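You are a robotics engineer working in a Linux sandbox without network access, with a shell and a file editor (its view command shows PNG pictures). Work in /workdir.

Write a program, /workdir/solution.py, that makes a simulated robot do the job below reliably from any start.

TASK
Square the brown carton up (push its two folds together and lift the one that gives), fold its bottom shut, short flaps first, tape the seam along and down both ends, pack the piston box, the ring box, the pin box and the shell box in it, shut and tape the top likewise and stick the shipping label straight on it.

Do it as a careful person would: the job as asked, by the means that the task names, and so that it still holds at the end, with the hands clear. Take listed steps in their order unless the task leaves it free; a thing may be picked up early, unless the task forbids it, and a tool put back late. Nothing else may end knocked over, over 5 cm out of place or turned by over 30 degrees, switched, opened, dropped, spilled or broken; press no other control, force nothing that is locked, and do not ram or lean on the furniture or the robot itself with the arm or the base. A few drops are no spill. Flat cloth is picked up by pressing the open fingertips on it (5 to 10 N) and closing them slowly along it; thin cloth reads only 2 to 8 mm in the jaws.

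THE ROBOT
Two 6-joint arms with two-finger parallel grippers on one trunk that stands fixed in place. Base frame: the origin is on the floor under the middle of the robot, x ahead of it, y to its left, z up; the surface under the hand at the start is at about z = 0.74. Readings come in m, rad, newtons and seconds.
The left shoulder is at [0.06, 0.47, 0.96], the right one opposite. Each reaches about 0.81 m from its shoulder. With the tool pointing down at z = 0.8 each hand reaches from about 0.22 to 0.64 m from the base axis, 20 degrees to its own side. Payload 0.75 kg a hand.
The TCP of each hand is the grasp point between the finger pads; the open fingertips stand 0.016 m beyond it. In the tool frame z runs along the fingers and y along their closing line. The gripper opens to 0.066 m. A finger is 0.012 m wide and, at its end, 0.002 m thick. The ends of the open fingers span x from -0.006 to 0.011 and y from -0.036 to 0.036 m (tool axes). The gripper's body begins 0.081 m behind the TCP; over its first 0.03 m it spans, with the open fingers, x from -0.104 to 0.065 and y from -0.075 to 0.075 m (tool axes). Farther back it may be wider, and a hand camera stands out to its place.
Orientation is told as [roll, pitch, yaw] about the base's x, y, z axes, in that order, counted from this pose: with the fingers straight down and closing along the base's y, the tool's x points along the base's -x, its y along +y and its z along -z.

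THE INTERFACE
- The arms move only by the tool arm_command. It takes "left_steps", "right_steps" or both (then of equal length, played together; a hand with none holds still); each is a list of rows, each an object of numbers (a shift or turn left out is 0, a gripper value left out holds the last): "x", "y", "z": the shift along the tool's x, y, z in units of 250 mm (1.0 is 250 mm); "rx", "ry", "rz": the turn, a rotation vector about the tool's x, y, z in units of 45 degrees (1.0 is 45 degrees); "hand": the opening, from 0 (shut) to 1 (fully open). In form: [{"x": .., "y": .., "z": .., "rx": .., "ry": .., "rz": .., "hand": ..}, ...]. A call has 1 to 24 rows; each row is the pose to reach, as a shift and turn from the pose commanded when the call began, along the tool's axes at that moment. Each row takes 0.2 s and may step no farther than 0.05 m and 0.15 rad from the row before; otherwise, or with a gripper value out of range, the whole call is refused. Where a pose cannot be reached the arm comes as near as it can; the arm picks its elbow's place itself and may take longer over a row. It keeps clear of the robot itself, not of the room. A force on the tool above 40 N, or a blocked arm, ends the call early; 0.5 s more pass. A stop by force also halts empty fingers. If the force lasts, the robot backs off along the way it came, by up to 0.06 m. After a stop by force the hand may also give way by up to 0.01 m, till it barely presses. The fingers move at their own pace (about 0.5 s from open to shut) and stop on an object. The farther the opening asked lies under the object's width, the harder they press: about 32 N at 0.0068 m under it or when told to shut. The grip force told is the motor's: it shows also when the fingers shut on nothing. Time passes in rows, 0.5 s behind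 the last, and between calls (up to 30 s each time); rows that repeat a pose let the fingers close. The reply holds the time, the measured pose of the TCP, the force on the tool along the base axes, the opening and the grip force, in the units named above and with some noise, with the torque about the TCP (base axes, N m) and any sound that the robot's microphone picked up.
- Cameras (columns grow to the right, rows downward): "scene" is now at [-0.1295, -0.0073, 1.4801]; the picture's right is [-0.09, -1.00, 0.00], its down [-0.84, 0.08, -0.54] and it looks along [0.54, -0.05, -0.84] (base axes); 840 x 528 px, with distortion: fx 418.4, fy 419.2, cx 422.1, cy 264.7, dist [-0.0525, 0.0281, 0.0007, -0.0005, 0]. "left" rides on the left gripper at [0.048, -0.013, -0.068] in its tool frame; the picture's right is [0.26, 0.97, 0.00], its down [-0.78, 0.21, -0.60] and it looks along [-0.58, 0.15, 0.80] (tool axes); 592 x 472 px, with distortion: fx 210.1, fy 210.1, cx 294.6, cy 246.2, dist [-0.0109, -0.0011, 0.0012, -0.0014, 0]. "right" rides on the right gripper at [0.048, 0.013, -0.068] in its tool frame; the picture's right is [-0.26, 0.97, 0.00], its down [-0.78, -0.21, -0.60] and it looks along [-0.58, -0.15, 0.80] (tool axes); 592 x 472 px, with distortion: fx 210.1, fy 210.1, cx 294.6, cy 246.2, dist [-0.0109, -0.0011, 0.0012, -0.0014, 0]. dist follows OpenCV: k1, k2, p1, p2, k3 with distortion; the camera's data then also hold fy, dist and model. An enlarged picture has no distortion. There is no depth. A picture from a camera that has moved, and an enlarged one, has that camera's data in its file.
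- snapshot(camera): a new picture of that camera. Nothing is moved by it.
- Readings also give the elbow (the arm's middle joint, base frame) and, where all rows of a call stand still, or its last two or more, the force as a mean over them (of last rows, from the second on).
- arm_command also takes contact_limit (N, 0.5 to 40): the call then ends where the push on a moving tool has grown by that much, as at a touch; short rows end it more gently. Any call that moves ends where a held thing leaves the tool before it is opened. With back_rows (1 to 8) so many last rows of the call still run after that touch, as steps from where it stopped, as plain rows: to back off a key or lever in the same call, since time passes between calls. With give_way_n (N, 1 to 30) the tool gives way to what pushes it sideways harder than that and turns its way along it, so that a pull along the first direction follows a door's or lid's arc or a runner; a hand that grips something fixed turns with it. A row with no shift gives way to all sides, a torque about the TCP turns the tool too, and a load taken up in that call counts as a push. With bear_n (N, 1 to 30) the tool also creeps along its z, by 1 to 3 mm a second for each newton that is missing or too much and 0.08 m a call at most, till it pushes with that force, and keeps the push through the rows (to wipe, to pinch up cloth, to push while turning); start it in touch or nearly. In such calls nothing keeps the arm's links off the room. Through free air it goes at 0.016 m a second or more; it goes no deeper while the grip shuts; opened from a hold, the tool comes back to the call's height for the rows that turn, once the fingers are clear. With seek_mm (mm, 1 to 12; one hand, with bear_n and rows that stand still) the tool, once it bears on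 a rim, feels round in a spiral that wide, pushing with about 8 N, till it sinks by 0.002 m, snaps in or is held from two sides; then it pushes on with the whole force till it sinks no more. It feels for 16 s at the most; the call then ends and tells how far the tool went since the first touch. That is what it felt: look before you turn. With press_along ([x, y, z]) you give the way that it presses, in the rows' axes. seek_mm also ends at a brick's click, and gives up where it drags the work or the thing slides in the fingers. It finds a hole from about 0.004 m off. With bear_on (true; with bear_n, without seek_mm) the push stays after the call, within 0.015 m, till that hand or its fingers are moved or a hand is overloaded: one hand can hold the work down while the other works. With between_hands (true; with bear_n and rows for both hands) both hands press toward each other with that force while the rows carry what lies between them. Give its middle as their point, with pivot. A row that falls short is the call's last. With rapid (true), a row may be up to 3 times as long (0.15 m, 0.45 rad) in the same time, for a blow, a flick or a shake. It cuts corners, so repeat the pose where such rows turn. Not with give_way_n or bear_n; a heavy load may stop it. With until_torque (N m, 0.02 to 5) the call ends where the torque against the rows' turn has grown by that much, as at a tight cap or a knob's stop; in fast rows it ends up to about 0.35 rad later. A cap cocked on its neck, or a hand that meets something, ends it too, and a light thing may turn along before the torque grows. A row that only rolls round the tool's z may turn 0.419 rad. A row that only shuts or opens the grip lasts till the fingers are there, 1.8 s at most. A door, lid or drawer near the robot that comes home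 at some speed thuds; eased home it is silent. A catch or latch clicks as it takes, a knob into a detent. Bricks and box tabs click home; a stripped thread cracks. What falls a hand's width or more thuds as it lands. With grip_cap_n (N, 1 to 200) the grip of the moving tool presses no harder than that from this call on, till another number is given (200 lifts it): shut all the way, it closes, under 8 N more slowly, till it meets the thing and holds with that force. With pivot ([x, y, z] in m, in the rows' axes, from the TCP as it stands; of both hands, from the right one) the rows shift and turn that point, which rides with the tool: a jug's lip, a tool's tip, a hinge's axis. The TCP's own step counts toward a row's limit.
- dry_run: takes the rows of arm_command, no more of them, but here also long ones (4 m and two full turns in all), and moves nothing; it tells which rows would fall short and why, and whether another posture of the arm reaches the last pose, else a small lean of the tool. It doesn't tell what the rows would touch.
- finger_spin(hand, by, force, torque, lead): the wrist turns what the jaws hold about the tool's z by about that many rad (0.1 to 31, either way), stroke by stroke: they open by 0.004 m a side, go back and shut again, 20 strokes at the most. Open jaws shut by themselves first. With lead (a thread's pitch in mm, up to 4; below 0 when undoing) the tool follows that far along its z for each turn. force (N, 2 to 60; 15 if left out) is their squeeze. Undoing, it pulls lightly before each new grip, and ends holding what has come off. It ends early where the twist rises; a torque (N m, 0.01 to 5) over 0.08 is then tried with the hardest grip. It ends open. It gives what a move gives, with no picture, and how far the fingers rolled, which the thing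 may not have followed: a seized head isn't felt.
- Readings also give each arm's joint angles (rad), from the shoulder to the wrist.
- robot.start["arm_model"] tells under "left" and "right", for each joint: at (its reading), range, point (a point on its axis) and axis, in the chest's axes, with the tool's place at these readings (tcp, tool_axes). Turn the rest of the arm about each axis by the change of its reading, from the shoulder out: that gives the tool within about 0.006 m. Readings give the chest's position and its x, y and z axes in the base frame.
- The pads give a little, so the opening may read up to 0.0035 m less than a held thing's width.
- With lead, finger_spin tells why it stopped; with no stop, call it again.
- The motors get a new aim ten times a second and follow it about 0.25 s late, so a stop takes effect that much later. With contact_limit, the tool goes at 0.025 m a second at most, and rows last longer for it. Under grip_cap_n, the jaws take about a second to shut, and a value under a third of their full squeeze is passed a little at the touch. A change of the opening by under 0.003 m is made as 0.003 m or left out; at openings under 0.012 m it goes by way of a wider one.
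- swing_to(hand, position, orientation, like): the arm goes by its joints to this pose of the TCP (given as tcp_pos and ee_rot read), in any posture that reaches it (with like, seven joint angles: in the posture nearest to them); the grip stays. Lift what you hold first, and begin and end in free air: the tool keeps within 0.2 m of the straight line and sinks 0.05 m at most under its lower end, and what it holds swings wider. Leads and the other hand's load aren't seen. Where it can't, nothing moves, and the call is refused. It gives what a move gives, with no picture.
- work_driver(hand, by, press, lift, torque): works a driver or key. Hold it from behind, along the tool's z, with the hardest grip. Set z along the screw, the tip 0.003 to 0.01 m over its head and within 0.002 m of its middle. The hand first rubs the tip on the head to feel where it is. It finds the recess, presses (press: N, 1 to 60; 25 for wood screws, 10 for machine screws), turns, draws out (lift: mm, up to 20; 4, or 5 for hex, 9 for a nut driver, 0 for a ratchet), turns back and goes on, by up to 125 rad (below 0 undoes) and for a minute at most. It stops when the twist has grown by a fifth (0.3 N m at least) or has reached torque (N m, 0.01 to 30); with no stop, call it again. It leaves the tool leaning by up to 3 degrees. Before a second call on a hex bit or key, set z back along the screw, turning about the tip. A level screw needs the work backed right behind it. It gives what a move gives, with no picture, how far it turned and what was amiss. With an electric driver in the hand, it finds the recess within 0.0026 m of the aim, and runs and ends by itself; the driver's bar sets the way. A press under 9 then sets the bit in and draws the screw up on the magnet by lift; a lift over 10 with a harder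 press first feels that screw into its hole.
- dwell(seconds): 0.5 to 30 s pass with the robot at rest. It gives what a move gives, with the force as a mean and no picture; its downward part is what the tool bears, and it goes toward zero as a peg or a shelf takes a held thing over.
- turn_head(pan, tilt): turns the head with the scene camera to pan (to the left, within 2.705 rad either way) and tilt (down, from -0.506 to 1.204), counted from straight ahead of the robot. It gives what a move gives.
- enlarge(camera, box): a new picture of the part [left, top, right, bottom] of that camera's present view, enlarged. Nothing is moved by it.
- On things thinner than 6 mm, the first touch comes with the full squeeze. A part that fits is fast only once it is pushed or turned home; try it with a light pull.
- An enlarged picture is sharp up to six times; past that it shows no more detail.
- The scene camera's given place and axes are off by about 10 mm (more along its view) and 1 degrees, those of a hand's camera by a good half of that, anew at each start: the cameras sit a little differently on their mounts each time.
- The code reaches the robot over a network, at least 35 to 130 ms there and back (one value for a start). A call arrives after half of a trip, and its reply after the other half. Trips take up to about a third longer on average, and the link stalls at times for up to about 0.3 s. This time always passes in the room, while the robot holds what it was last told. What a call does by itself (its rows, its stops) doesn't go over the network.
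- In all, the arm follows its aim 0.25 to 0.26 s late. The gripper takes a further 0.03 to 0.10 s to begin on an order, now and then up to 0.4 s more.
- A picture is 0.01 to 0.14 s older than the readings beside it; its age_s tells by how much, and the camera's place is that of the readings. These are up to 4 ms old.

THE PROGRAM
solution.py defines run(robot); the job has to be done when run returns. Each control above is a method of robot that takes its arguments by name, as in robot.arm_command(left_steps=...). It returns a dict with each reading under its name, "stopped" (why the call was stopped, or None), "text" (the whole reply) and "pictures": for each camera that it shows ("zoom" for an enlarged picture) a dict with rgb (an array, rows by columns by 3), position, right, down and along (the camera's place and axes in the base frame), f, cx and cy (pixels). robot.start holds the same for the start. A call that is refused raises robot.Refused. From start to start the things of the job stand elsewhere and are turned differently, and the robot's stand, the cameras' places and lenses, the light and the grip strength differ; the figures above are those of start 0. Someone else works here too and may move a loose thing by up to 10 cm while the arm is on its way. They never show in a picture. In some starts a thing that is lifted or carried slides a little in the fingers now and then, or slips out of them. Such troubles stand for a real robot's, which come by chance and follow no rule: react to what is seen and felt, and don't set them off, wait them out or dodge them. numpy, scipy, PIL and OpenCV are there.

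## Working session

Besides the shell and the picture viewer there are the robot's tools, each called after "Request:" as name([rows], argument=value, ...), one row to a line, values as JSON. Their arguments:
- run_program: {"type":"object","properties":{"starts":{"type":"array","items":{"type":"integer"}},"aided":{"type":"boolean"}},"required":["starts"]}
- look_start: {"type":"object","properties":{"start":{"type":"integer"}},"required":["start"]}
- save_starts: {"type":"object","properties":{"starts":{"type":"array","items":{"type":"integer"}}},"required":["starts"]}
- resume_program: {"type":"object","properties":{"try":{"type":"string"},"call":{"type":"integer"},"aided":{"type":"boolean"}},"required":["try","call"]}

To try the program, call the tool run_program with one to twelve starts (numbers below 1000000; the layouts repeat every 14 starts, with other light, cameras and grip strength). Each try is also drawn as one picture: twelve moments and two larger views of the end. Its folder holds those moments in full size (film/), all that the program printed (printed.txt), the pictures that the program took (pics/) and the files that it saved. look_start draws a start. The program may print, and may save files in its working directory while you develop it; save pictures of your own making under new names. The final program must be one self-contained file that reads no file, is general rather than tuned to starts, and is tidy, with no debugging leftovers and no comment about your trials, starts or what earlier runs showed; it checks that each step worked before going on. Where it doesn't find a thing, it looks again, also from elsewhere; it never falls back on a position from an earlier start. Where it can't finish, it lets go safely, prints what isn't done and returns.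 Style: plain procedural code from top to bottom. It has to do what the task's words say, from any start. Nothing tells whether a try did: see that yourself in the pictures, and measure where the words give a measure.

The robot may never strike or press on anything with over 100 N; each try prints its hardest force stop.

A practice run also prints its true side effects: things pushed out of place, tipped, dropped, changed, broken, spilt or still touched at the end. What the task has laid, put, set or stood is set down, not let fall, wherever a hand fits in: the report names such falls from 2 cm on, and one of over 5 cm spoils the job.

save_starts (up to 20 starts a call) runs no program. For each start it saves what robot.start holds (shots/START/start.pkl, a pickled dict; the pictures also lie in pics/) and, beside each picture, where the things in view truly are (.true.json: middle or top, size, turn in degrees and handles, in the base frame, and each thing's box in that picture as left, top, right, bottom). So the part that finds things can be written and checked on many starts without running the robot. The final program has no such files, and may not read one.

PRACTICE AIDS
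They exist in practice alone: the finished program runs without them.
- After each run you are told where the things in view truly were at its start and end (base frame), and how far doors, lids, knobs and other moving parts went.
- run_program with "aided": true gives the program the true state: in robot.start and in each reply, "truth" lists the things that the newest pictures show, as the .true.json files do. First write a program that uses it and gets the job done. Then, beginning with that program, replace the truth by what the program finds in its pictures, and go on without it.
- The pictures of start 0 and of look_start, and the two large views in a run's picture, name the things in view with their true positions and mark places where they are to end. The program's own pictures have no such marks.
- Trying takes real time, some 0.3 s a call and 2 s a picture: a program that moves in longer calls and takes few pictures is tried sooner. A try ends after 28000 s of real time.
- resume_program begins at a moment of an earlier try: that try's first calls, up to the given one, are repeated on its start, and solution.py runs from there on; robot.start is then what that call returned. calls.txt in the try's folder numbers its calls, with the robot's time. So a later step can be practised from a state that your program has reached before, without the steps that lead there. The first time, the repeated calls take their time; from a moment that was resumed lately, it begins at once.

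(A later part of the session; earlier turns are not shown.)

View /workdir/m1.png

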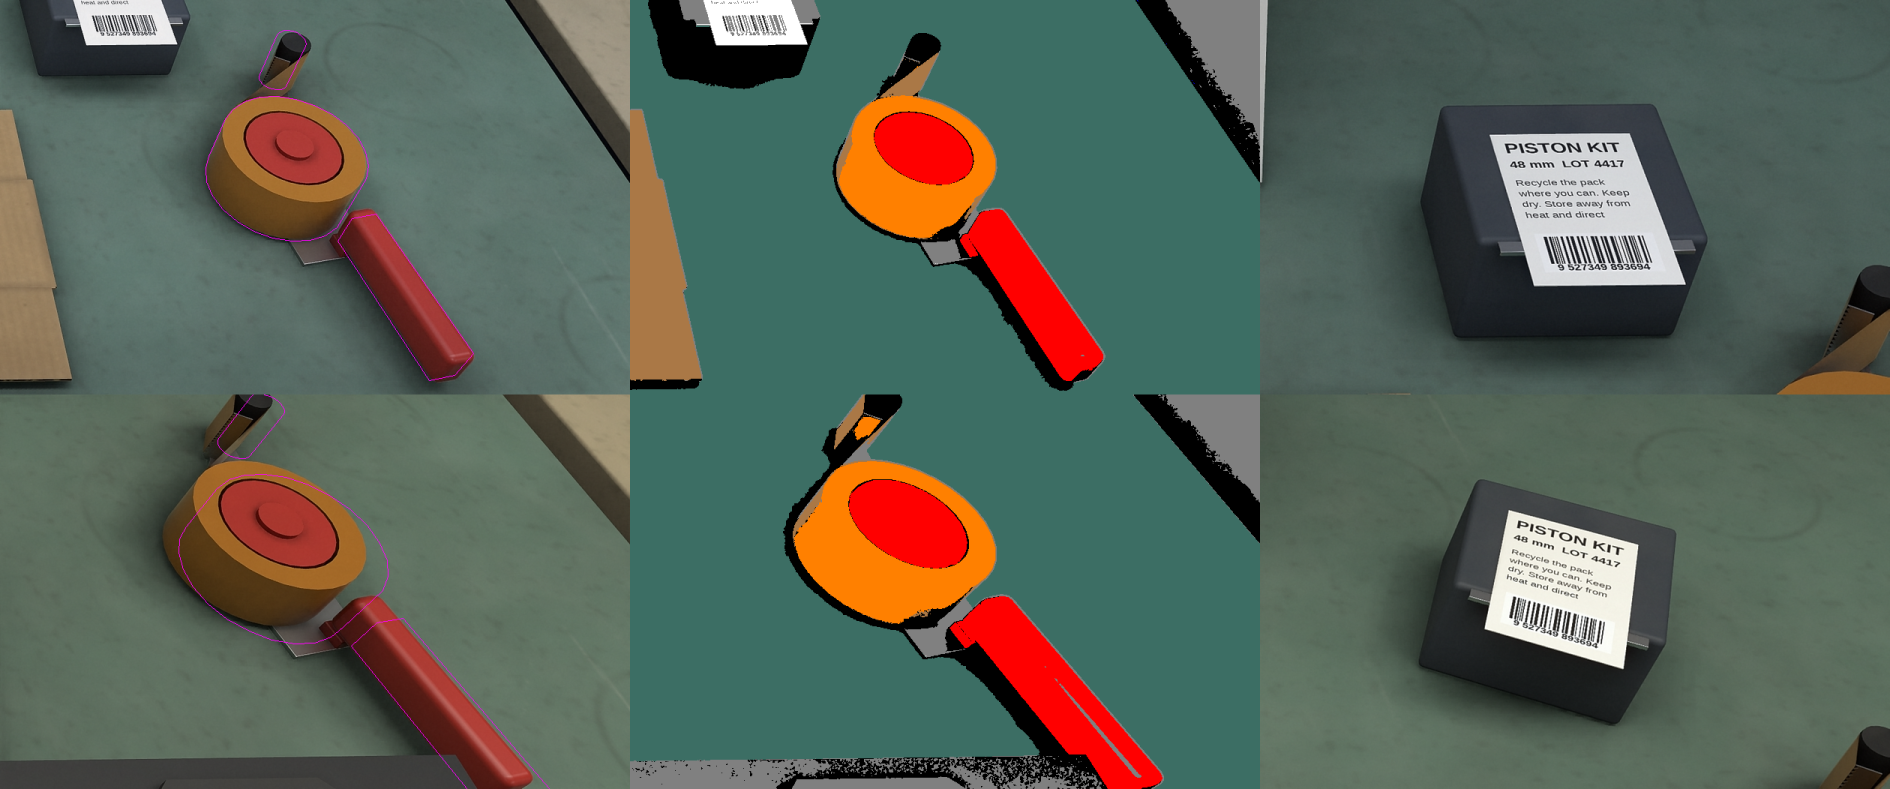

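```bash
cd /workdir && wc -l src/*.py dev/*.py && cat src/a_motion.py
```

```text
  386 src/a_motion.py
  379 src/b_vision.py
   41 dev/cam.py
    1 dev/chk.py
  268 dev/core.py
   69 dev/devtools.py
    9 dev/e1.py
   19 dev/e2.py
   37 dev/errfit.py
   44 dev/fric.py
   19 dev/gunlog.py
   60 dev/h1.py
   35 dev/hooks.py
   32 dev/layouts.py
   47 dev/mock.py
   13 dev/mont.py
   23 dev/off.py
   25 dev/plan.py
   30 dev/stiff.py
    8 dev/t1.py
   76 dev/v0.py
   42 dev/v1.py
    8 dev/v2.py
 1671 total
"""Erect, tape, pack, shut and label a carton with two soft arms."""
import itertools

import cv2
import numpy as np
from scipy.spatial.transform import Rotation

HANDS = ('left', 'right')
SIDE = {'left': -1.0, 'right': 1.0}
TABLE = 0.74
DOWN = np.diag([-1.0, 1.0, -1.0])
TIP = 0.016
OPEN = 0.066
UPPER_ARM, ARM_OFFSET, FOREARM, HAND_LENGTH = 0.3059, 0.1970, 0.3, 0.1998
JOINT_RANGE = np.array([[-3.05, 3.05], [-1.81, 1.22], [0.4, 3.1], [-3.05, 3.05], [-1.83, 2.19], [-3.05, 3.05]])
PARKED = np.array([0.35, -0.35, 1.6])
# Degrees that each joint yields per newton metre, and degrees that friction holds it back.
OWN_SAG = np.array([0.0, 0.179, 0.07, 0.39, 0.162, 0.0])
LOAD_SAG = np.array([0.35, 0.25, 0.25, 0.7, 0.35, 3.0])
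LINK_FLEX = np.array([0.0, 0.02, 0.0, 0.15, 0.15, 0.0])
JOINT_FRICTION = np.array([0.174, 0.31, 0.12, 0.2, 0.25, 0.18])
GEAR_FRICTION = np.array([0.0, 0.096, 0.068, 0.005, 0.036, 0.0])
NO_LOAD = (0.0, np.zeros(3))

S = {}


class Trouble(Exception):
    """A step that did not work."""


# ---------------------------------------------------------------- geometry

def vec(*a):
    return np.array(a, float)


def unit(v):
    return np.asarray(v, float) / np.linalg.norm(v)


def cos(degrees):
    return np.cos(np.radians(degrees))


def sin(degrees):
    return np.sin(np.radians(degrees))


def wrap(degrees, period=360):
    return (degrees + period / 2) % period - period / 2


def rot(axis, degrees):
    axis = np.eye(3)['xyz'.index(axis)] if isinstance(axis, str) else unit(axis)
    return cv2.Rodrigues(axis * np.radians(degrees))[0]


def pose(p=(0, 0, 0), R=None):
    T = np.eye(4)
    T[:3, 3] = p
    if R is not None:
        T[:3, :3] = R
    return T


def nudge(v):
    return pose(v[:3], cv2.Rodrigues(np.array(v[3:6], float))[0])


def spot(x, y, yaw, height=0.0):
    return pose((x, y, TABLE + height), rot('z', yaw))


def heading(v):
    return np.degrees(np.arctan2(v[1], v[0]))


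def inv(T):
    return pose(-T[:3, :3].T @ T[:3, 3], T[:3, :3].T)


def apply(T, P):
    return np.asarray(P, float) @ T[:3, :3].T + T[:3, 3]


def shifted(T, d):
    return pose(T[:3, 3] + d, T[:3, :3])


def raised(T, height):
    return shifted(T, (0, 0, height))


def turn_between(A, B):
    return Rotation.from_matrix(A[:3, :3].T @ B[:3, :3]).as_rotvec()


def blend(A, B, t):
    return pose(A[:3, 3] + t * (B[:3, 3] - A[:3, 3]), A[:3, :3] @ cv2.Rodrigues(t * turn_between(A, B))[0])


def axes(z, y=None, x=None):
    z = unit(z)
    y = unit(np.cross(z, np.cross(y, z) if x is None else x))
    return np.c_[np.cross(y, z), y, z]


def at_tip(p, R):
    return pose(np.asarray(p, float) - R[:, 2] * TIP, R)


# ---------------------------------------------------------------- the arms' model

def shoulder(hand):
    return vec(0.06, -0.47 * SIDE[hand], 0.96)


def forward(hand, q):
    s, d = SIDE[hand], np.degrees(q)
    turned = rot('z', s * d[0])
    elbow = shoulder(hand) + turned @ rot('y', d[1] + np.degrees(ARM_OFFSET))[:, 2] * UPPER_ARM
    forearm = turned @ rot('y', d[1] + d[2])
    R = forearm @ rot('z', s * d[3]) @ rot('y', d[4]) @ rot('z', s * d[5])
    return pose(elbow + forearm[:, 2] * FOREARM + R[:, 2] * HAND_LENGTH, R)


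def solve(hand, T, wrist):
    """Joint angles for a tool pose, with the wrist bent one way (1) or the other (-1); None if out of reach."""
    s = SIDE[hand]
    w = T[:3, 3] - T[:3, 2] * HAND_LENGTH - shoulder(hand)
    c = (w @ w - UPPER_ARM ** 2 - FOREARM ** 2) / (2 * UPPER_ARM * FOREARM)
    if abs(c) > 1:
        return None
    bend, turn = np.arccos(c), np.arctan2(w[1], w[0])
    upper = np.arctan2(np.hypot(w[0], w[1]), w[2]) - np.arctan2(FOREARM * np.sin(bend), UPPER_ARM + FOREARM * c)
    M = (rot('z', np.degrees(turn)) @ rot('y', np.degrees(upper + bend))).T @ T[:3, :3]
    return vec(s * turn, upper - ARM_OFFSET, bend + ARM_OFFSET, s * np.arctan2(wrist * M[1, 2], wrist * M[0, 2]),
               wrist * np.arccos(np.clip(M[2, 2], -1, 1)), s * np.arctan2(wrist * M[2, 1], -wrist * M[2, 0]))


def weight_torques(hand, q, load=NO_LOAD):
    """The torques on the joints from the arm's own weight and from its load."""
    def energy(q):
        T = forward(hand, q)
        own = 2.0 * UPPER_ARM * np.cos(q[1] + ARM_OFFSET) + 1.66 * FOREARM * np.cos(q[1] + q[2]) + 0.108 * T[2, 2]
        return 9.81 * vec(own, load[0] * apply(T, load[1])[2])

    return ((np.array([energy(q + d) for d in 1e-4 * np.eye(6)]) - energy(q)) / 1e-4).T


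def read_joints(hand):
    return np.delete(S['now'][hand + '_joint angles'], 2)


def joints(hand):
    """The true posture: the motors' readings with their offsets and the links' flex."""
    q = read_joints(hand)
    return q + S['offset'][hand] - np.radians(LINK_FLEX * weight_torques(hand, q, S['load'][hand]).sum(0))


def measured(hand):
    return forward(hand, joints(hand))


def lead(hand, q):
    """The pose to command so that the soft arm comes to the posture q, which becomes its aim."""
    S['way'][hand] = np.clip(S['way'][hand] + (q - S['q'][hand]) / 0.002, -1, 1)
    S['q'][hand], S['aim'][hand] = q, forward(hand, q)
    own, load = weight_torques(hand, q, S['load'][hand])
    friction = 0.9 * S['way'][hand] * (JOINT_FRICTION + GEAR_FRICTION * np.abs(own + load))
    lag = OWN_SAG * own + LOAD_SAG * load + LINK_FLEX * (own + load) + friction
    return forward(hand, q - S['offset'][hand] + np.radians(lag))


def pressing(hand, T, force, point):
    """The aim at which the soft arm, held at T by what it touches, pushes with this force at this point."""
    q = solve(hand, T, np.sign(S['q'][hand][4]))
    if q is None:
        raise Trouble('the %s arm cannot reach' % hand)
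    local = apply(inv(T), point)
    torque = np.array([(apply(forward(hand, q + d), local) - point) @ force for d in 1e-4 * np.eye(6)]) / 1e-4
    return forward(hand, q + np.radians(LOAD_SAG * torque))


def best_posture(hand, path):
    """The posture at the path's first pose from which all of it can be followed, and its room to the joint limits."""
    poses = path[:1]
    for A, B in zip(path, path[1:]):
        n = int(np.ceil(row_count(A, B, 0.2, 1.0)))
        poses += [blend(A, B, (k + 1) / n) for k in range(n)]
    best = (None, -9.0)
    for wrist in (np.sign(S['q'][hand][4]), -np.sign(S['q'][hand][4])):
        qs = [solve(hand, T, wrist) for T in poses]
        if any(q is None for q in qs):
            break
        qs = np.unwrap(qs, axis=0)
        room = min((qs - JOINT_RANGE[:, 0]).min(), (JOINT_RANGE[:, 1] - qs).min(),
                   0.9 - np.abs(np.diff(qs, axis=0)).max(initial=0))
        if room > best[1] and best[1] < 0.15:
            best = (qs[0], room)
    return best


def gripper_points(width):
    """Points on the outside of the fingers, the rail, the two cameras and the wrist, in tool axes."""
    half = width / 2
    sections = [((-0.002, 0.009), half + 0.002, TIP), ((-0.011, 0.015), half + 0.012, -0.01),
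                ((-0.018, 0.021), half + 0.02, -0.032), ((-0.027, 0.027), min(0.075, half + 0.03), -0.055),
                ((-0.025, 0.025), 0.075, -0.081), ((-0.025, 0.025), 0.04, -0.081), ((-0.025, 0.025), 0.075, -0.104),
                ((0.04, 0.064), 0.03, -0.068), ((0.04, 0.064), 0.03, -0.1), ((-0.104, -0.065), 0.025, -0.1),
                ((-0.112, -0.06), 0.025, -0.145), ((-0.035, 0.035), 0.035, -0.17), ((-0.035, 0.035), 0.04, -0.23)]
    return np.array([(x, s * y, z) for xs, y, z in sections for x in xs for s in (-1, 0, 1) if s or z < -0.06])


def distance_to(points, solid):
    """How far the nearest of these points is from a solid, which is a pose and three half sizes."""
    d = np.abs(apply(inv(solid[0]), points)) - solid[1]
    return (np.linalg.norm(np.maximum(d, 0), axis=1) + np.minimum(d.max(1), 0)).min()


def clearance(path, width, solids=()):
    """The least gap between the gripper on this path and the solids, the robot's platform and the table."""
    local = gripper_points(width)
    points = np.vstack([apply(T, local) for T in path])
    platform = (pose((-0.325, 0, 0.536)), vec(0.5, 1.0, 0.3))
    body = points[np.tile(local[:, 2] < -0.02, len(path))]
    return min([body[:, 2].min() - TABLE] + [distance_to(points, solid) for solid in (platform, *solids)])


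def margin(hand, path, width=OPEN, solids=()):
    """How comfortable a path is: 1 with ample room for the joints and the gripper, below 0 if it cannot be done."""
    gap = clearance(path, width, solids) / 0.015
    return gap if gap < 0 else min(1.0, gap, best_posture(hand, path)[1] / 0.15)


def rolled(path, degrees):
    return [T @ pose(R=rot('z', degrees)) for T in path]


def choose(options, score):
    """The first of the options that is comfortable, else the best that can be done at all."""
    best, best_score = None, 0.0
    for option in options:
        value = score(option)
        if value > best_score + 0.05:
            best, best_score = option, value
        if best_score > 0.95:
            break
    if best is None:
        raise Trouble('no free way for the arms')
    return best


# ---------------------------------------------------------------- moving

def call(name, **args):
    reply = getattr(S['robot'], name)(**args)
    if 'clock' in reply:
        S['now'] = reply
    S['heard'] += ' '.join(line for line in reply['text'].split('\n') if 'heard' in line)
    return reply


def halted():
    """At the start and after a stop, the command of each arm is the pose that it reads."""
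    for hand in HANDS:
        turn = Rotation.from_euler('xyz', S['now'][hand + '_ee_rot']).as_matrix()
        S['sent'][hand] = pose(S['now'][hand + '_tcp_pos'], turn @ DOWN)
        S['q'][hand], S['aim'][hand] = joints(hand), measured(hand)


def row_count(A, B, speed, turn):
    return max(np.linalg.norm(B[:3, 3] - A[:3, 3]) / speed, np.linalg.norm(turn_between(A, B)) / turn) / 0.2


def play(paths, grips=None, **options):
    """Lead the arms through rows of postures, 24 to a call. Returns why they stopped, or None."""
    rows = {hand: [] for hand in paths}
    last = {hand: S['sent'][hand] for hand in paths}
    for postures in zip(*paths.values()):
        to = {hand: lead(hand, q) for hand, q in zip(paths, postures)}
        n = max(1, int(np.ceil(max(row_count(last[hand], to[hand], 0.24, 0.72) for hand in paths))))
        for hand in paths:
            rows[hand] += [blend(last[hand], to[hand], (k + 1) / n) for k in range(n)]
        last = to
    for first in range(0, len(rows[hand]), 24):
        args = {hand + '_steps': [] for hand in paths}
        for hand in paths:
            for T in rows[hand][first:first + 24]:
                d = inv(S['sent'][hand]) @ T
                values = np.r_[d[:3, 3] / 0.25, turn_between(np.eye(4), d) / (np.pi / 4)]
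                row = dict(zip(('x', 'y', 'z', 'rx', 'ry', 'rz'), values.tolist()))
                if grips and hand in grips:
                    row['hand'] = float(np.clip(grips[hand] / OPEN, 0, 1))
                args[hand + '_steps'].append(row)
            S['sent'][hand] = T
        stopped = call('arm_command', **args, **options)['stopped']
        if stopped:
            halted()
            return stopped
    return None


def move(goals, speed=0.15, grips=None, turn=0.5, **options):
    """Straight moves through the given poses, all hands in step. Returns why they stopped, or None."""
    goals = {hand: goal if isinstance(goal, list) else [goal] for hand, goal in goals.items()}
    last = {hand: S['aim'][hand] for hand in goals}
    paths = {hand: [S['q'][hand]] for hand in goals}
    for i in range(max(len(goal) for goal in goals.values())):
        to = {hand: goal[min(i, len(goal) - 1)] for hand, goal in goals.items()}
        n = max(1, int(np.ceil(max(row_count(last[hand], to[hand], speed, turn) for hand in goals))))
        for hand, path in paths.items():
            for k in range(n):
                q = solve(hand, blend(last[hand], to[hand], (k + 1) / n), np.sign(path[-1][4]))
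                if q is None:
                    raise Trouble('the %s arm cannot reach' % hand)
                path.append(np.unwrap([path[-1], q], axis=0)[1])
        last = to
    return play({hand: path[1:] for hand, path in paths.items()}, grips, **options)


def swing(goals, speed=0.22, grips=None):
    """Move through the given postures along straight lines in joint space, all hands in step."""
    paths = {}
    for hand, postures in goals.items():
        path = [S['q'][hand]]
        for q in np.atleast_2d(postures):
            line = [forward(hand, between) for between in np.linspace(path[-1], q, 7)]
            n = sum(row_count(A, B, speed, 0.65) for A, B in zip(line, line[1:]))
            n = max(1, int(np.ceil(max(n, np.abs(q - path[-1]).max() / 0.16))))
            path += list(np.linspace(path[-1], q, n + 1)[1:])
        paths[hand] = path[1:]
    n = max(len(path) for path in paths.values())
    stopped = play({hand: path + path[-1:] * (n - len(path)) for hand, path in paths.items()}, grips)
    for hand in goals:
        if not stopped and np.abs(joints(hand) - S['q'][hand]).max() > 0.15:
            anchor(hand)
    return stopped


def anchor(hand):
    """Tell the arm its aim and posture in absolute terms, since rows only count from the last command."""
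    T = lead(hand, S['q'][hand])
    call('swing_to', hand=hand, position=T[:3, 3].tolist(), like=np.insert(S['q'][hand], 2, 0.0).tolist(),
         orientation=Rotation.from_matrix(T[:3, :3] @ DOWN).as_euler('xyz').tolist())
    S['sent'][hand] = T


def parking(q):
    return np.r_[PARKED, q[3:]]


def park(*hands):
    """Take the hands up and aside, out of the head camera's way."""
    away = [hand for hand in hands or HANDS if np.abs(S['q'][hand][:3] - PARKED).max() > 0.05]
    if away:
        swing({hand: parking(S['q'][hand]) for hand in away})


def route(hand, q):
    """Postures that lead to q: directly if the gripper keeps its height, else by way of the parking place."""
    now = S['q'][hand]
    points = gripper_points(OPEN)
    for postures in ([q], [parking(q), q], [parking(now), q]):
        line = np.vstack([np.linspace(a, b, 9) for a, b in zip([now] + postures, postures)])
        lows = [apply(forward(hand, between), points)[:, 2].min() for between in line]
        if min(lows) > min(lows[0], lows[-1], TABLE + 0.28) - 0.01:
            return postures
    return [parking(now), parking(q), q]


def goto(paths, grips=None):
    """Bring each hand to the first pose of its path, in a posture from which it can follow the rest."""
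    goals = {}
    for hand, path in paths.items():
        q, room = best_posture(hand, path)
        if room < 0:
            raise Trouble('the %s arm cannot reach' % hand)
        goals[hand] = route(hand, q)
    if swing(goals, grips=grips):
        raise Trouble('a hand met something on its way')


def grip(hand, width, **options):
    return play({hand: [S['q'][hand]] * 3}, {hand: width}, **options)
```

```bash
cd /workdir && cat src/b_vision.py
```

```text
# ---------------------------------------------------------------- seeing

def tints(rgb):
    """Red and blue against green, and brightness, as logarithms counted from the colour of the green mat."""
    c = np.log(cv2.GaussianBlur(rgb.astype(np.float32), (0, 0), 0.6) + 8)
    t = np.dstack([c[..., 0] - c[..., 1], c[..., 2] - c[..., 1], c[..., 1]])
    mat = (np.abs(t[..., 0] + 0.17) < 0.09) & (np.abs(t[..., 1] + 0.1) < 0.12) & (t[..., 2] > 4.2)
    return (t - (np.median(t[mat], axis=0) if mat.sum() > 2000 else (-0.17, -0.1, 4.9))).transpose(2, 0, 1)


def digest(picture, camera):
    """A picture's lens, its camera's true pose and its masks of colours."""
    left, _, right = np.linalg.svd(np.c_[picture['right'], picture['down'], picture['along']])
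    given = pose(picture['position'], left @ right)
    arm = measured(camera) @ inv(forward(camera, read_joints(camera))) if camera in HANDS else np.eye(4)
    red, blue, light = tints(picture['rgb'])
    return dict(
        pose=arm @ given @ S['mount'][camera], dist=np.array(picture.get('dist', np.zeros(5)), float),
        K=np.array([[picture['f'], 0, picture['cx']], [0, picture.get('fy', picture['f']), picture['cy']], [0, 0, 1.0]]),
        foreign=np.maximum(np.hypot(red, blue) / 0.44, np.maximum(-light / 1.1, light / 0.9)),
        mat=(np.abs(red) < 0.08) & (np.abs(blue) < 0.08) & (light > -0.55) & (light < 0.45),
        brown=(red > 0.27) & (red < 0.5) & (blue < -0.1) & (blue > -0.42) & (light > -0.8),
        orange=(red > 0.44) & (red < 0.85) & (blue < -0.42) & (light > -1.0),
        yellow=(red > 0.1) & (red < 0.44) & (blue < -0.48) & (light > -0.4),
        red=(red > 0.8) & (blue > -0.4), blue=(blue > 0.35) & (red < 0.05), green=(red < -0.28) & (blue < 0),
        white=(np.abs(red - 0.17) < 0.12) & (np.abs(blue - 0.09) < 0.14) & (light > 0.3), dark=light < -0.55)


def look(camera='scene'):
    return digest(call('snapshot', camera=camera)['pictures'][camera], camera)


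def look_closely(point, radius):
    """An enlarged picture from the head camera of what lies within the radius of a point."""
    head = S['head']
    centre = pixels(head, [point])[0]
    half = vec(1.3, 1) * max(radius * head['K'][0, 0] / np.linalg.norm(point - head['pose'][:3, 3]), 40)
    box = np.clip([centre - half, centre + half], 0, np.subtract(head['mat'].shape[::-1], 1)).astype(int)
    if (box[1] - box[0]).min() < 20:
        raise Trouble('a thing is out of sight')
    return digest(call('enlarge', camera='scene', box=box.ravel().tolist())['pictures']['zoom'], 'scene')


def pixels(view, points):
    local = apply(inv(view['pose']), points)
    local[:, 2] = np.maximum(local[:, 2], 0.3 * np.linalg.norm(local[:, :2], axis=1) + 1e-6)
    return cv2.projectPoints(local, np.zeros(3), np.zeros(3), view['K'], view['dist'])[0][:, 0]


def rays(view, uv):
    """Unit directions, in the camera's axes, through these pixels."""
    if not len(uv):
        return np.zeros((0, 3))
    flat = cv2.undistortPoints(np.array(uv, float).reshape(-1, 1, 2), view['K'], view['dist'])[:, 0]
    return np.c_[flat, np.ones(len(flat))] / np.sqrt(1 + (flat ** 2).sum(1))[:, None]


def on_level(view, uv, height):
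    """Where these pixels lie if they show something at this height over the table."""
    way, eye = rays(view, uv) @ view['pose'][:3, :3].T, view['pose'][:3, 3]
    return eye + way * ((TABLE + height - eye[2]) / np.minimum(way[:, 2], -0.01))[:, None]


def grown(mask, n):
    return cv2.dilate(mask.astype(np.uint8), np.ones((2 * n + 1, 2 * n + 1), np.uint8)) > 0


def shrunk(mask, n):
    return ~grown(~mask, n)


def coords(mask):
    return np.argwhere(mask)[:, ::-1]


def blobs(mask, least=20):
    """The connected parts of a mask, largest first."""
    _, labels, stats, _ = cv2.connectedComponentsWithStats(mask.astype(np.uint8))
    areas = stats[1:, cv2.CC_STAT_AREA]
    return [labels == i + 1 for i in np.argsort(-areas)[:12] if areas[i] >= least]


def outline(view, mask, count=250):
    """Rays to the border between the mat and the thing that the mask shows."""
    n = 3 if view['K'][0, 0] < 500 else 5
    wanted = grown(shrunk(view['mat'], 1), n + 1) & grown(mask, n)
    level, points = view['foreign'] - 0.5, []
    for a, b, way in ((level[:, :-1], level[:, 1:], (1, 0)), (level[:-1], level[1:], (0, 1))):
        i, j = np.nonzero((a * b < 0) & wanted[:a.shape[0], :a.shape[1]])
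        points.append(np.c_[j, i] + np.outer(a[i, j] / (a[i, j] - b[i, j]), way))
    points = np.vstack(points)
    return rays(view, points[::len(points) // count + 1])


def block(T, low, high):
    return apply(T, list(itertools.product(*zip(low, high))))


def disc(T, centre, radius, width):
    return apply(T, [(centre[0] + radius * cos(a), centre[1] + radius * sin(a), z)
                     for a in range(0, 360, 15) for z in (-width / 2, width / 2)])


def drawn(view, parts):
    """The mask that these convex parts would fill in a picture."""
    mask = np.zeros(view['mat'].shape, np.uint8)
    for part in parts:
        cv2.fillConvexPoly(mask, cv2.convexHull(np.clip(pixels(view, part), -5000, 5000).round().astype(np.int32)), 1)
    return mask > 0


def agreement(view, mask, parts):
    """How well the parts cover the mask and nothing of the mat, from 0 to 1."""
    model = drawn(view, parts)
    hit = (model & mask).sum()
    return hit / max(1, hit + (mask & ~model).sum() + (model & view['mat']).sum())


def nearest_edges(directions, parts):
    """For each ray, the two corners of the nearest edge in the outline of convex parts given in the camera's axes."""
    facing = axes(np.vstack(parts).mean(0), x=(1, 0, 0))
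    least, pairs, first = np.full(len(directions), np.inf), np.zeros((len(directions), 2), int), 0
    for part in parts:
        flat = part @ facing
        a = cv2.convexHull((flat[:, :2] / flat[:, 2:]).astype(np.float32), returnPoints=False)[:, 0]
        b = np.roll(a, -1)
        normals = np.cross(part[b], part[a])
        outside = directions @ (normals / (np.linalg.norm(normals, axis=1)[:, None] + 1e-12)).T
        better = outside.max(1) < least
        least[better] = outside.max(1)[better]
        pairs[better] = first + np.c_[a, b][outside.argmax(1)[better]]
        first += len(part)
    return pairs


def fit(outlines, model, start, spread, reach=0.03):
    """Fit a model's numbers to outlines. model(numbers) gives convex parts and a camera pose for each outline.

    Returns the numbers and the share of the outlines' points that lie on the model's outline."""
    start, spread = np.array(start, float), np.array(spread, float)

    def misses(x, pairs):
        parts, cameras = model(start + x * spread)
        corners, found = np.vstack(parts), []
        for directions, T, pair in zip(outlines, cameras, pairs):
            local = apply(inv(T), corners)
            normals = np.cross(local[pair[:, 1]], local[pair[:, 0]])
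            found.append((normals * directions).sum(1) / (np.linalg.norm(normals, axis=1) + 1e-12)
                         * np.linalg.norm(local.mean(0)))
        return np.concatenate(found)

    x = np.zeros(len(start))
    for scale in np.geomspace(reach, 0.001, 4 + int(2.5 * np.log(reach / 0.001))):
        parts, cameras = model(start + x * spread)
        pairs = [nearest_edges(directions, [apply(inv(T), part) for part in parts])
                 for directions, T in zip(outlines, cameras)]
        miss = misses(x, pairs)
        weight = 1 / (1 + (miss / scale / 2) ** 2) / max(0.003, scale)
        slope = np.array([(misses(x + d, pairs) - miss) * weight / 1e-3 for d in 1e-3 * np.eye(len(x))]).T
        x -= np.linalg.solve(slope.T @ slope + np.eye(len(x)), slope.T @ (miss * weight) + x)
    return start + x * spread, np.mean(np.abs(misses(x, pairs)) < 0.0025)


def best_fit(view, mask, model, starts, spread, reach=0.02):
    """Fit parts to one picture from several starts. Returns the best numbers and their quality from 0 to 1."""
    directions = outline(view, mask)
    if len(directions) < 25:
        return None, 0.0
    best = (None, 0.0)
    for start in starts:
        numbers, share = fit([directions], lambda x: (model(x), [view['pose']]), start, spread, reach)
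        quality = share * agreement(view, mask, model(numbers))
        if quality > best[1]:
            best = (numbers, quality)
    return best


def centred(view, mask, model, start, height):
    """The start numbers, shifted in x and y so that the model's silhouette has the mask's middle."""
    start = np.array(start, float)
    middle = on_level(view, [coords(mask).mean(0)], height)[0]
    start[:2] += (middle - np.vstack(model(start)).mean(0))[:2]
    own = coords(drawn(view, model(start)))
    if len(own):
        start[:2] += (middle - on_level(view, [own.mean(0)], height)[0])[:2]
    return start


def on_bench(point):
    return 0.17 < point[0] < 0.82 and -0.8 < point[1] < 0.62


# ---------------------------------------------------------------- the things

LENGTH, WIDTH, CARD, FLAP = 0.21, 0.15, 0.0037, 0.0762
LONG_WALL, SHORT_WALL = 0.101, 0.094
BOXES = {'piston box': ('blue', (0.054, 0.054, 0.052)), 'ring box': ('red', (0.056, 0.056, 0.020)),
         'pin box': ('green', (0.056, 0.028, 0.024)), 'shell box': ('yellow', (0.050, 0.040, 0.028))}
ROLLER = vec(0.235, -0.0335, 0)
ROLL, ROLL_RADIUS = vec(0.125, 0.0245, 0), 0.055
LABEL_SIZE, FEEDER_HEIGHT = (0.114, 0.076), 0.075


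def carton_parts(T, shear=90, upper=(0, 0, 0, 0), lower=(0, 0, 0, 0)):
    """Walls and flaps of the carton. T is the middle of the tube, z along it; the flaps' angles count inward."""
    side = WIDTH * vec(cos(shear), sin(shear), 0)
    hinges = [vec(x * LENGTH / 2, 0, 0) + y * side / 2 for x, y in ((-1, -1), (1, -1), (1, 1), (-1, 1))]
    parts = []
    for k in range(4):
        length, half = ((LENGTH, LONG_WALL / 2), (WIDTH, SHORT_WALL / 2))[k % 2]
        wall = T @ pose(hinges[k], axes((0, 0, 1), x=hinges[(k + 1) % 4] - hinges[k]))
        parts.append(block(wall, (-0.001, -CARD, -half), (length + 0.001, 0, half)))
        for way, angle in ((1, upper[k]), (-1, lower[k])):
            hinge = wall @ pose((0, 0, way * half), rot('x', -way * angle))
            parts.append(block(hinge, (0.0027, -CARD, 0), (length - 0.0027, 0, way * FLAP)))
    return parts


def lying(x, y, yaw, shear):
    """The middle of the tube when it lies on the long wall whose middle is at x, y."""
    return spot(x, y, yaw, CARD) @ pose(R=rot('x', 90)) @ pose(WIDTH / 2 * vec(cos(shear), sin(shear), 0))


def flat_parts(x):
    return carton_parts(lying(*x[:3], 2), 2)


def carton_mask(view, around=None, radius=0.3):
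    """The largest brown patch on the bench, with the tape on it."""
    brown = shrunk(view['brown'], 1)
    for patch in blobs(grown(brown, 4), 1500):
        middle = on_level(view, [coords(patch).mean(0)], 0.05)[0]
        if on_bench(middle) and (around is None or np.linalg.norm(middle[:2] - around[:2]) < radius):
            return patch & brown
    raise Trouble('the carton is not in sight')


def find_flat_carton():
    """Where the flat carton lies: x, y and yaw of its lowest wall. The slits show which way round it is."""
    view = look()
    view = look_closely(on_level(view, [coords(carton_mask(view)).mean(0)], 0)[0], 0.25)
    mask = carton_mask(view)
    corners = cv2.boxPoints(cv2.minAreaRect(on_level(view, coords(mask)[::7], 0.01)[:, :2].astype(np.float32)))
    yaw = heading(max(corners[1] - corners[0], corners[2] - corners[1], key=np.linalg.norm))
    results = []
    for turn in (yaw, yaw + 180):
        x, quality = best_fit(view, mask, flat_parts, [centred(view, mask, flat_parts, (0, 0, wrap(turn)), 0.01)],
                              (0.05, 0.05, 10))
        if x is not None:
            slits = [block(spot(*x), (0.042, s * 0.06, 0.012), (0.048, s * 0.12, 0.012)) for s in (-1, 1)]
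            results.append((quality + view['foreign'][drawn(view, slits) & view['dark']].size
                            / max(1, drawn(view, slits).sum()), quality, x))
    if not results or max(results, key=lambda r: r[0])[1] < 0.4:
        raise Trouble('the flat carton is not in sight')
    return max(results, key=lambda r: r[0])[2]


def filled(mask):
    hull = cv2.convexHull(coords(mask).astype(np.int32))
    return cv2.fillConvexPoly(np.zeros(mask.shape, np.uint8), hull, 1) > 0


def box_patches(view, name):
    """Patches of this box's colour with the white labels on them, and their places."""
    colour, size = BOXES[name]
    pixel = (view['pose'][2, 3] - TABLE) / view['K'][0, 0]
    join = int(0.004 / pixel) + 1
    labels = cv2.connectedComponents(view['white'].astype(np.uint8))[1]
    for patch in blobs(grown(view[colour], join)):
        white = np.isin(labels, labels[patch & view['white']])
        if white.any():
            mask = filled(patch & view[colour] | white) & ~view['mat']
            place = on_level(view, [coords(mask).mean(0)], size[2] / 2)[0]
            area = mask.sum() * (np.linalg.norm(place - view['pose'][:3, 3]) / view['K'][0, 0]) ** 2
            if on_bench(place) and 0.0005 < area < 0.012:
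                yield mask, place


def fit_box(view, name, around, radius):
    """The box near this place as a solid, whichever face it lies on, or None."""
    size = np.array(BOXES[name][1])
    for mask, place in box_patches(view, name):
        if np.linalg.norm((place - around)[:2]) < radius:
            best = (0.35, None)
            for half in (size / 2, size[[0, 2, 1]] / 2, size[[1, 2, 0]] / 2):
                x, quality = best_fit(view, mask, lambda x: [block(spot(*x, half[2]), -half, half)],
                                      [(*place[:2], yaw) for yaw in range(0, 180, 30)], (0.03, 0.03, 60), 0.008)
                if quality > best[0] + (0.1 if best[1] else 0):
                    best = (quality, (spot(*x, half[2]), half))
                if best[0] > 0.7:
                    break
            if best[1]:
                return best[1]
    return None


def find_box(name, view):
    for _, place in box_patches(view, name):
        solid = fit_box(look_closely(place, 0.07), name, place, 0.04)
        if solid:
            return solid
    return None


# ---------------------------------------------------------------- calibration

def viewpoints(hand, target, count):
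    """Postures, as unlike as can be, from which the hand's camera looks at the target, in a short order."""
    options = []
    for bearing, tilt, roll, distance, wrist in itertools.product(
            range(0, 360, 45), (10, 30, 50), range(0, 360, 45), (0.19, 0.25), (1, -1)):
        R = rot('z', heading(target - shoulder(hand)) + bearing) @ rot('y', -tilt) @ DOWN @ rot('z', roll)
        T = pose(target - R[:, 2] * distance, R)
        q = solve(hand, T, wrist)
        if q is not None and np.abs(JOINT_RANGE - q[:, None]).min() > 0.2 and abs(q[4]) > 0.3 and T[2, 3] > 0.89 \
                and np.all(q > JOINT_RANGE[:, 0]) and np.all(q < JOINT_RANGE[:, 1]) and clearance([T], OPEN) > 0.04:
            options.append(q)
    if len(options) < count:
        raise Trouble('the carton lies too far from the %s arm' % hand)
    weighted, picked = np.array(options) * (3, 2, 2, 1, 1.5, 0.5), [0]
    while len(picked) < count:
        picked.append(np.linalg.norm(weighted[:, None] - weighted[picked], axis=2).min(1).argmax())
    order = [S['q'][hand]]
    while picked:
        nearest = min(picked, key=lambda i: np.abs(options[i] - order[-1]).max())
        picked.remove(nearest)
        order.append(options[nearest])
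    return order[1:]


def calibrate():
    """Find the joints' offsets and the cameras' true mounts from many views of the flat carton."""
    before = find_flat_carton()
    target = apply(spot(*before), (WIDTH / 2, 0, 0))
    shots = []
    for hand in HANDS:
        for q in viewpoints(hand, target, 8):
            swing({hand: route(hand, q)}, grips={hand: OPEN})
            call('dwell', seconds=0.5)
            view = look(hand)
            shots.append((hand, joints(hand), inv(measured(hand)) @ view['pose'],
                          outline(view, grown(shrunk(view['brown'], 2), 2))))
        park(hand)
    if np.abs((find_flat_carton() - before) / (0.003, 0.003, 0.7)).max() > 1:
        raise Trouble('the carton was moved')
    view = look_closely(target, 0.25)

    def model(x):
        arms = dict(zip(HANDS, x[9:].reshape(2, 12)))
        return flat_parts(x), [view['pose'] @ nudge(x[3:9])] + [
            forward(hand, q + arms[hand][:6]) @ mount @ nudge(arms[hand][6:]) for hand, q, mount, _ in shots]

    spread = [0.05, 0.05, 10] + [0.012] * 3 + [0.017] * 3 + 2 * ([0.025] * 5 + [0.05] + [0.005] * 3 + [0.01] * 3)
    x, share = fit([outline(view, carton_mask(view))] + [shot[3] for shot in shots], model,
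                   np.r_[before, np.zeros(30)], spread, 0.05)
    if share < 0.7:
        raise Trouble('the views of the carton do not agree')
    S['mount']['scene'] = S['mount']['scene'] @ nudge(x[3:9])
    for hand, arm in zip(HANDS, x[9:].reshape(2, 12)):
        S['offset'][hand] = S['offset'][hand] + arm[:6]
        S['mount'][hand] = S['mount'][hand] @ nudge(arm[6:])
        S['q'][hand] = S['q'][hand] + arm[:6]
        S['aim'][hand] = forward(hand, S['q'][hand])
    S['head'] = look()
    return share


def wake(robot):
    S.update(robot=robot, now=robot.start, heard='', sent={}, aim={}, q={}, load=dict.fromkeys(HANDS, NO_LOAD),
             way=dict.fromkeys(HANDS, np.zeros(6)), offset=dict.fromkeys(HANDS, np.zeros(6)),
             mount=dict.fromkeys(HANDS + ('scene',), np.eye(4)))
    halted()
    call('turn_head', pan=0.0, tilt=0.8)
    for hand in HANDS:
        anchor(hand)
    park()
    S['head'] = look()
```

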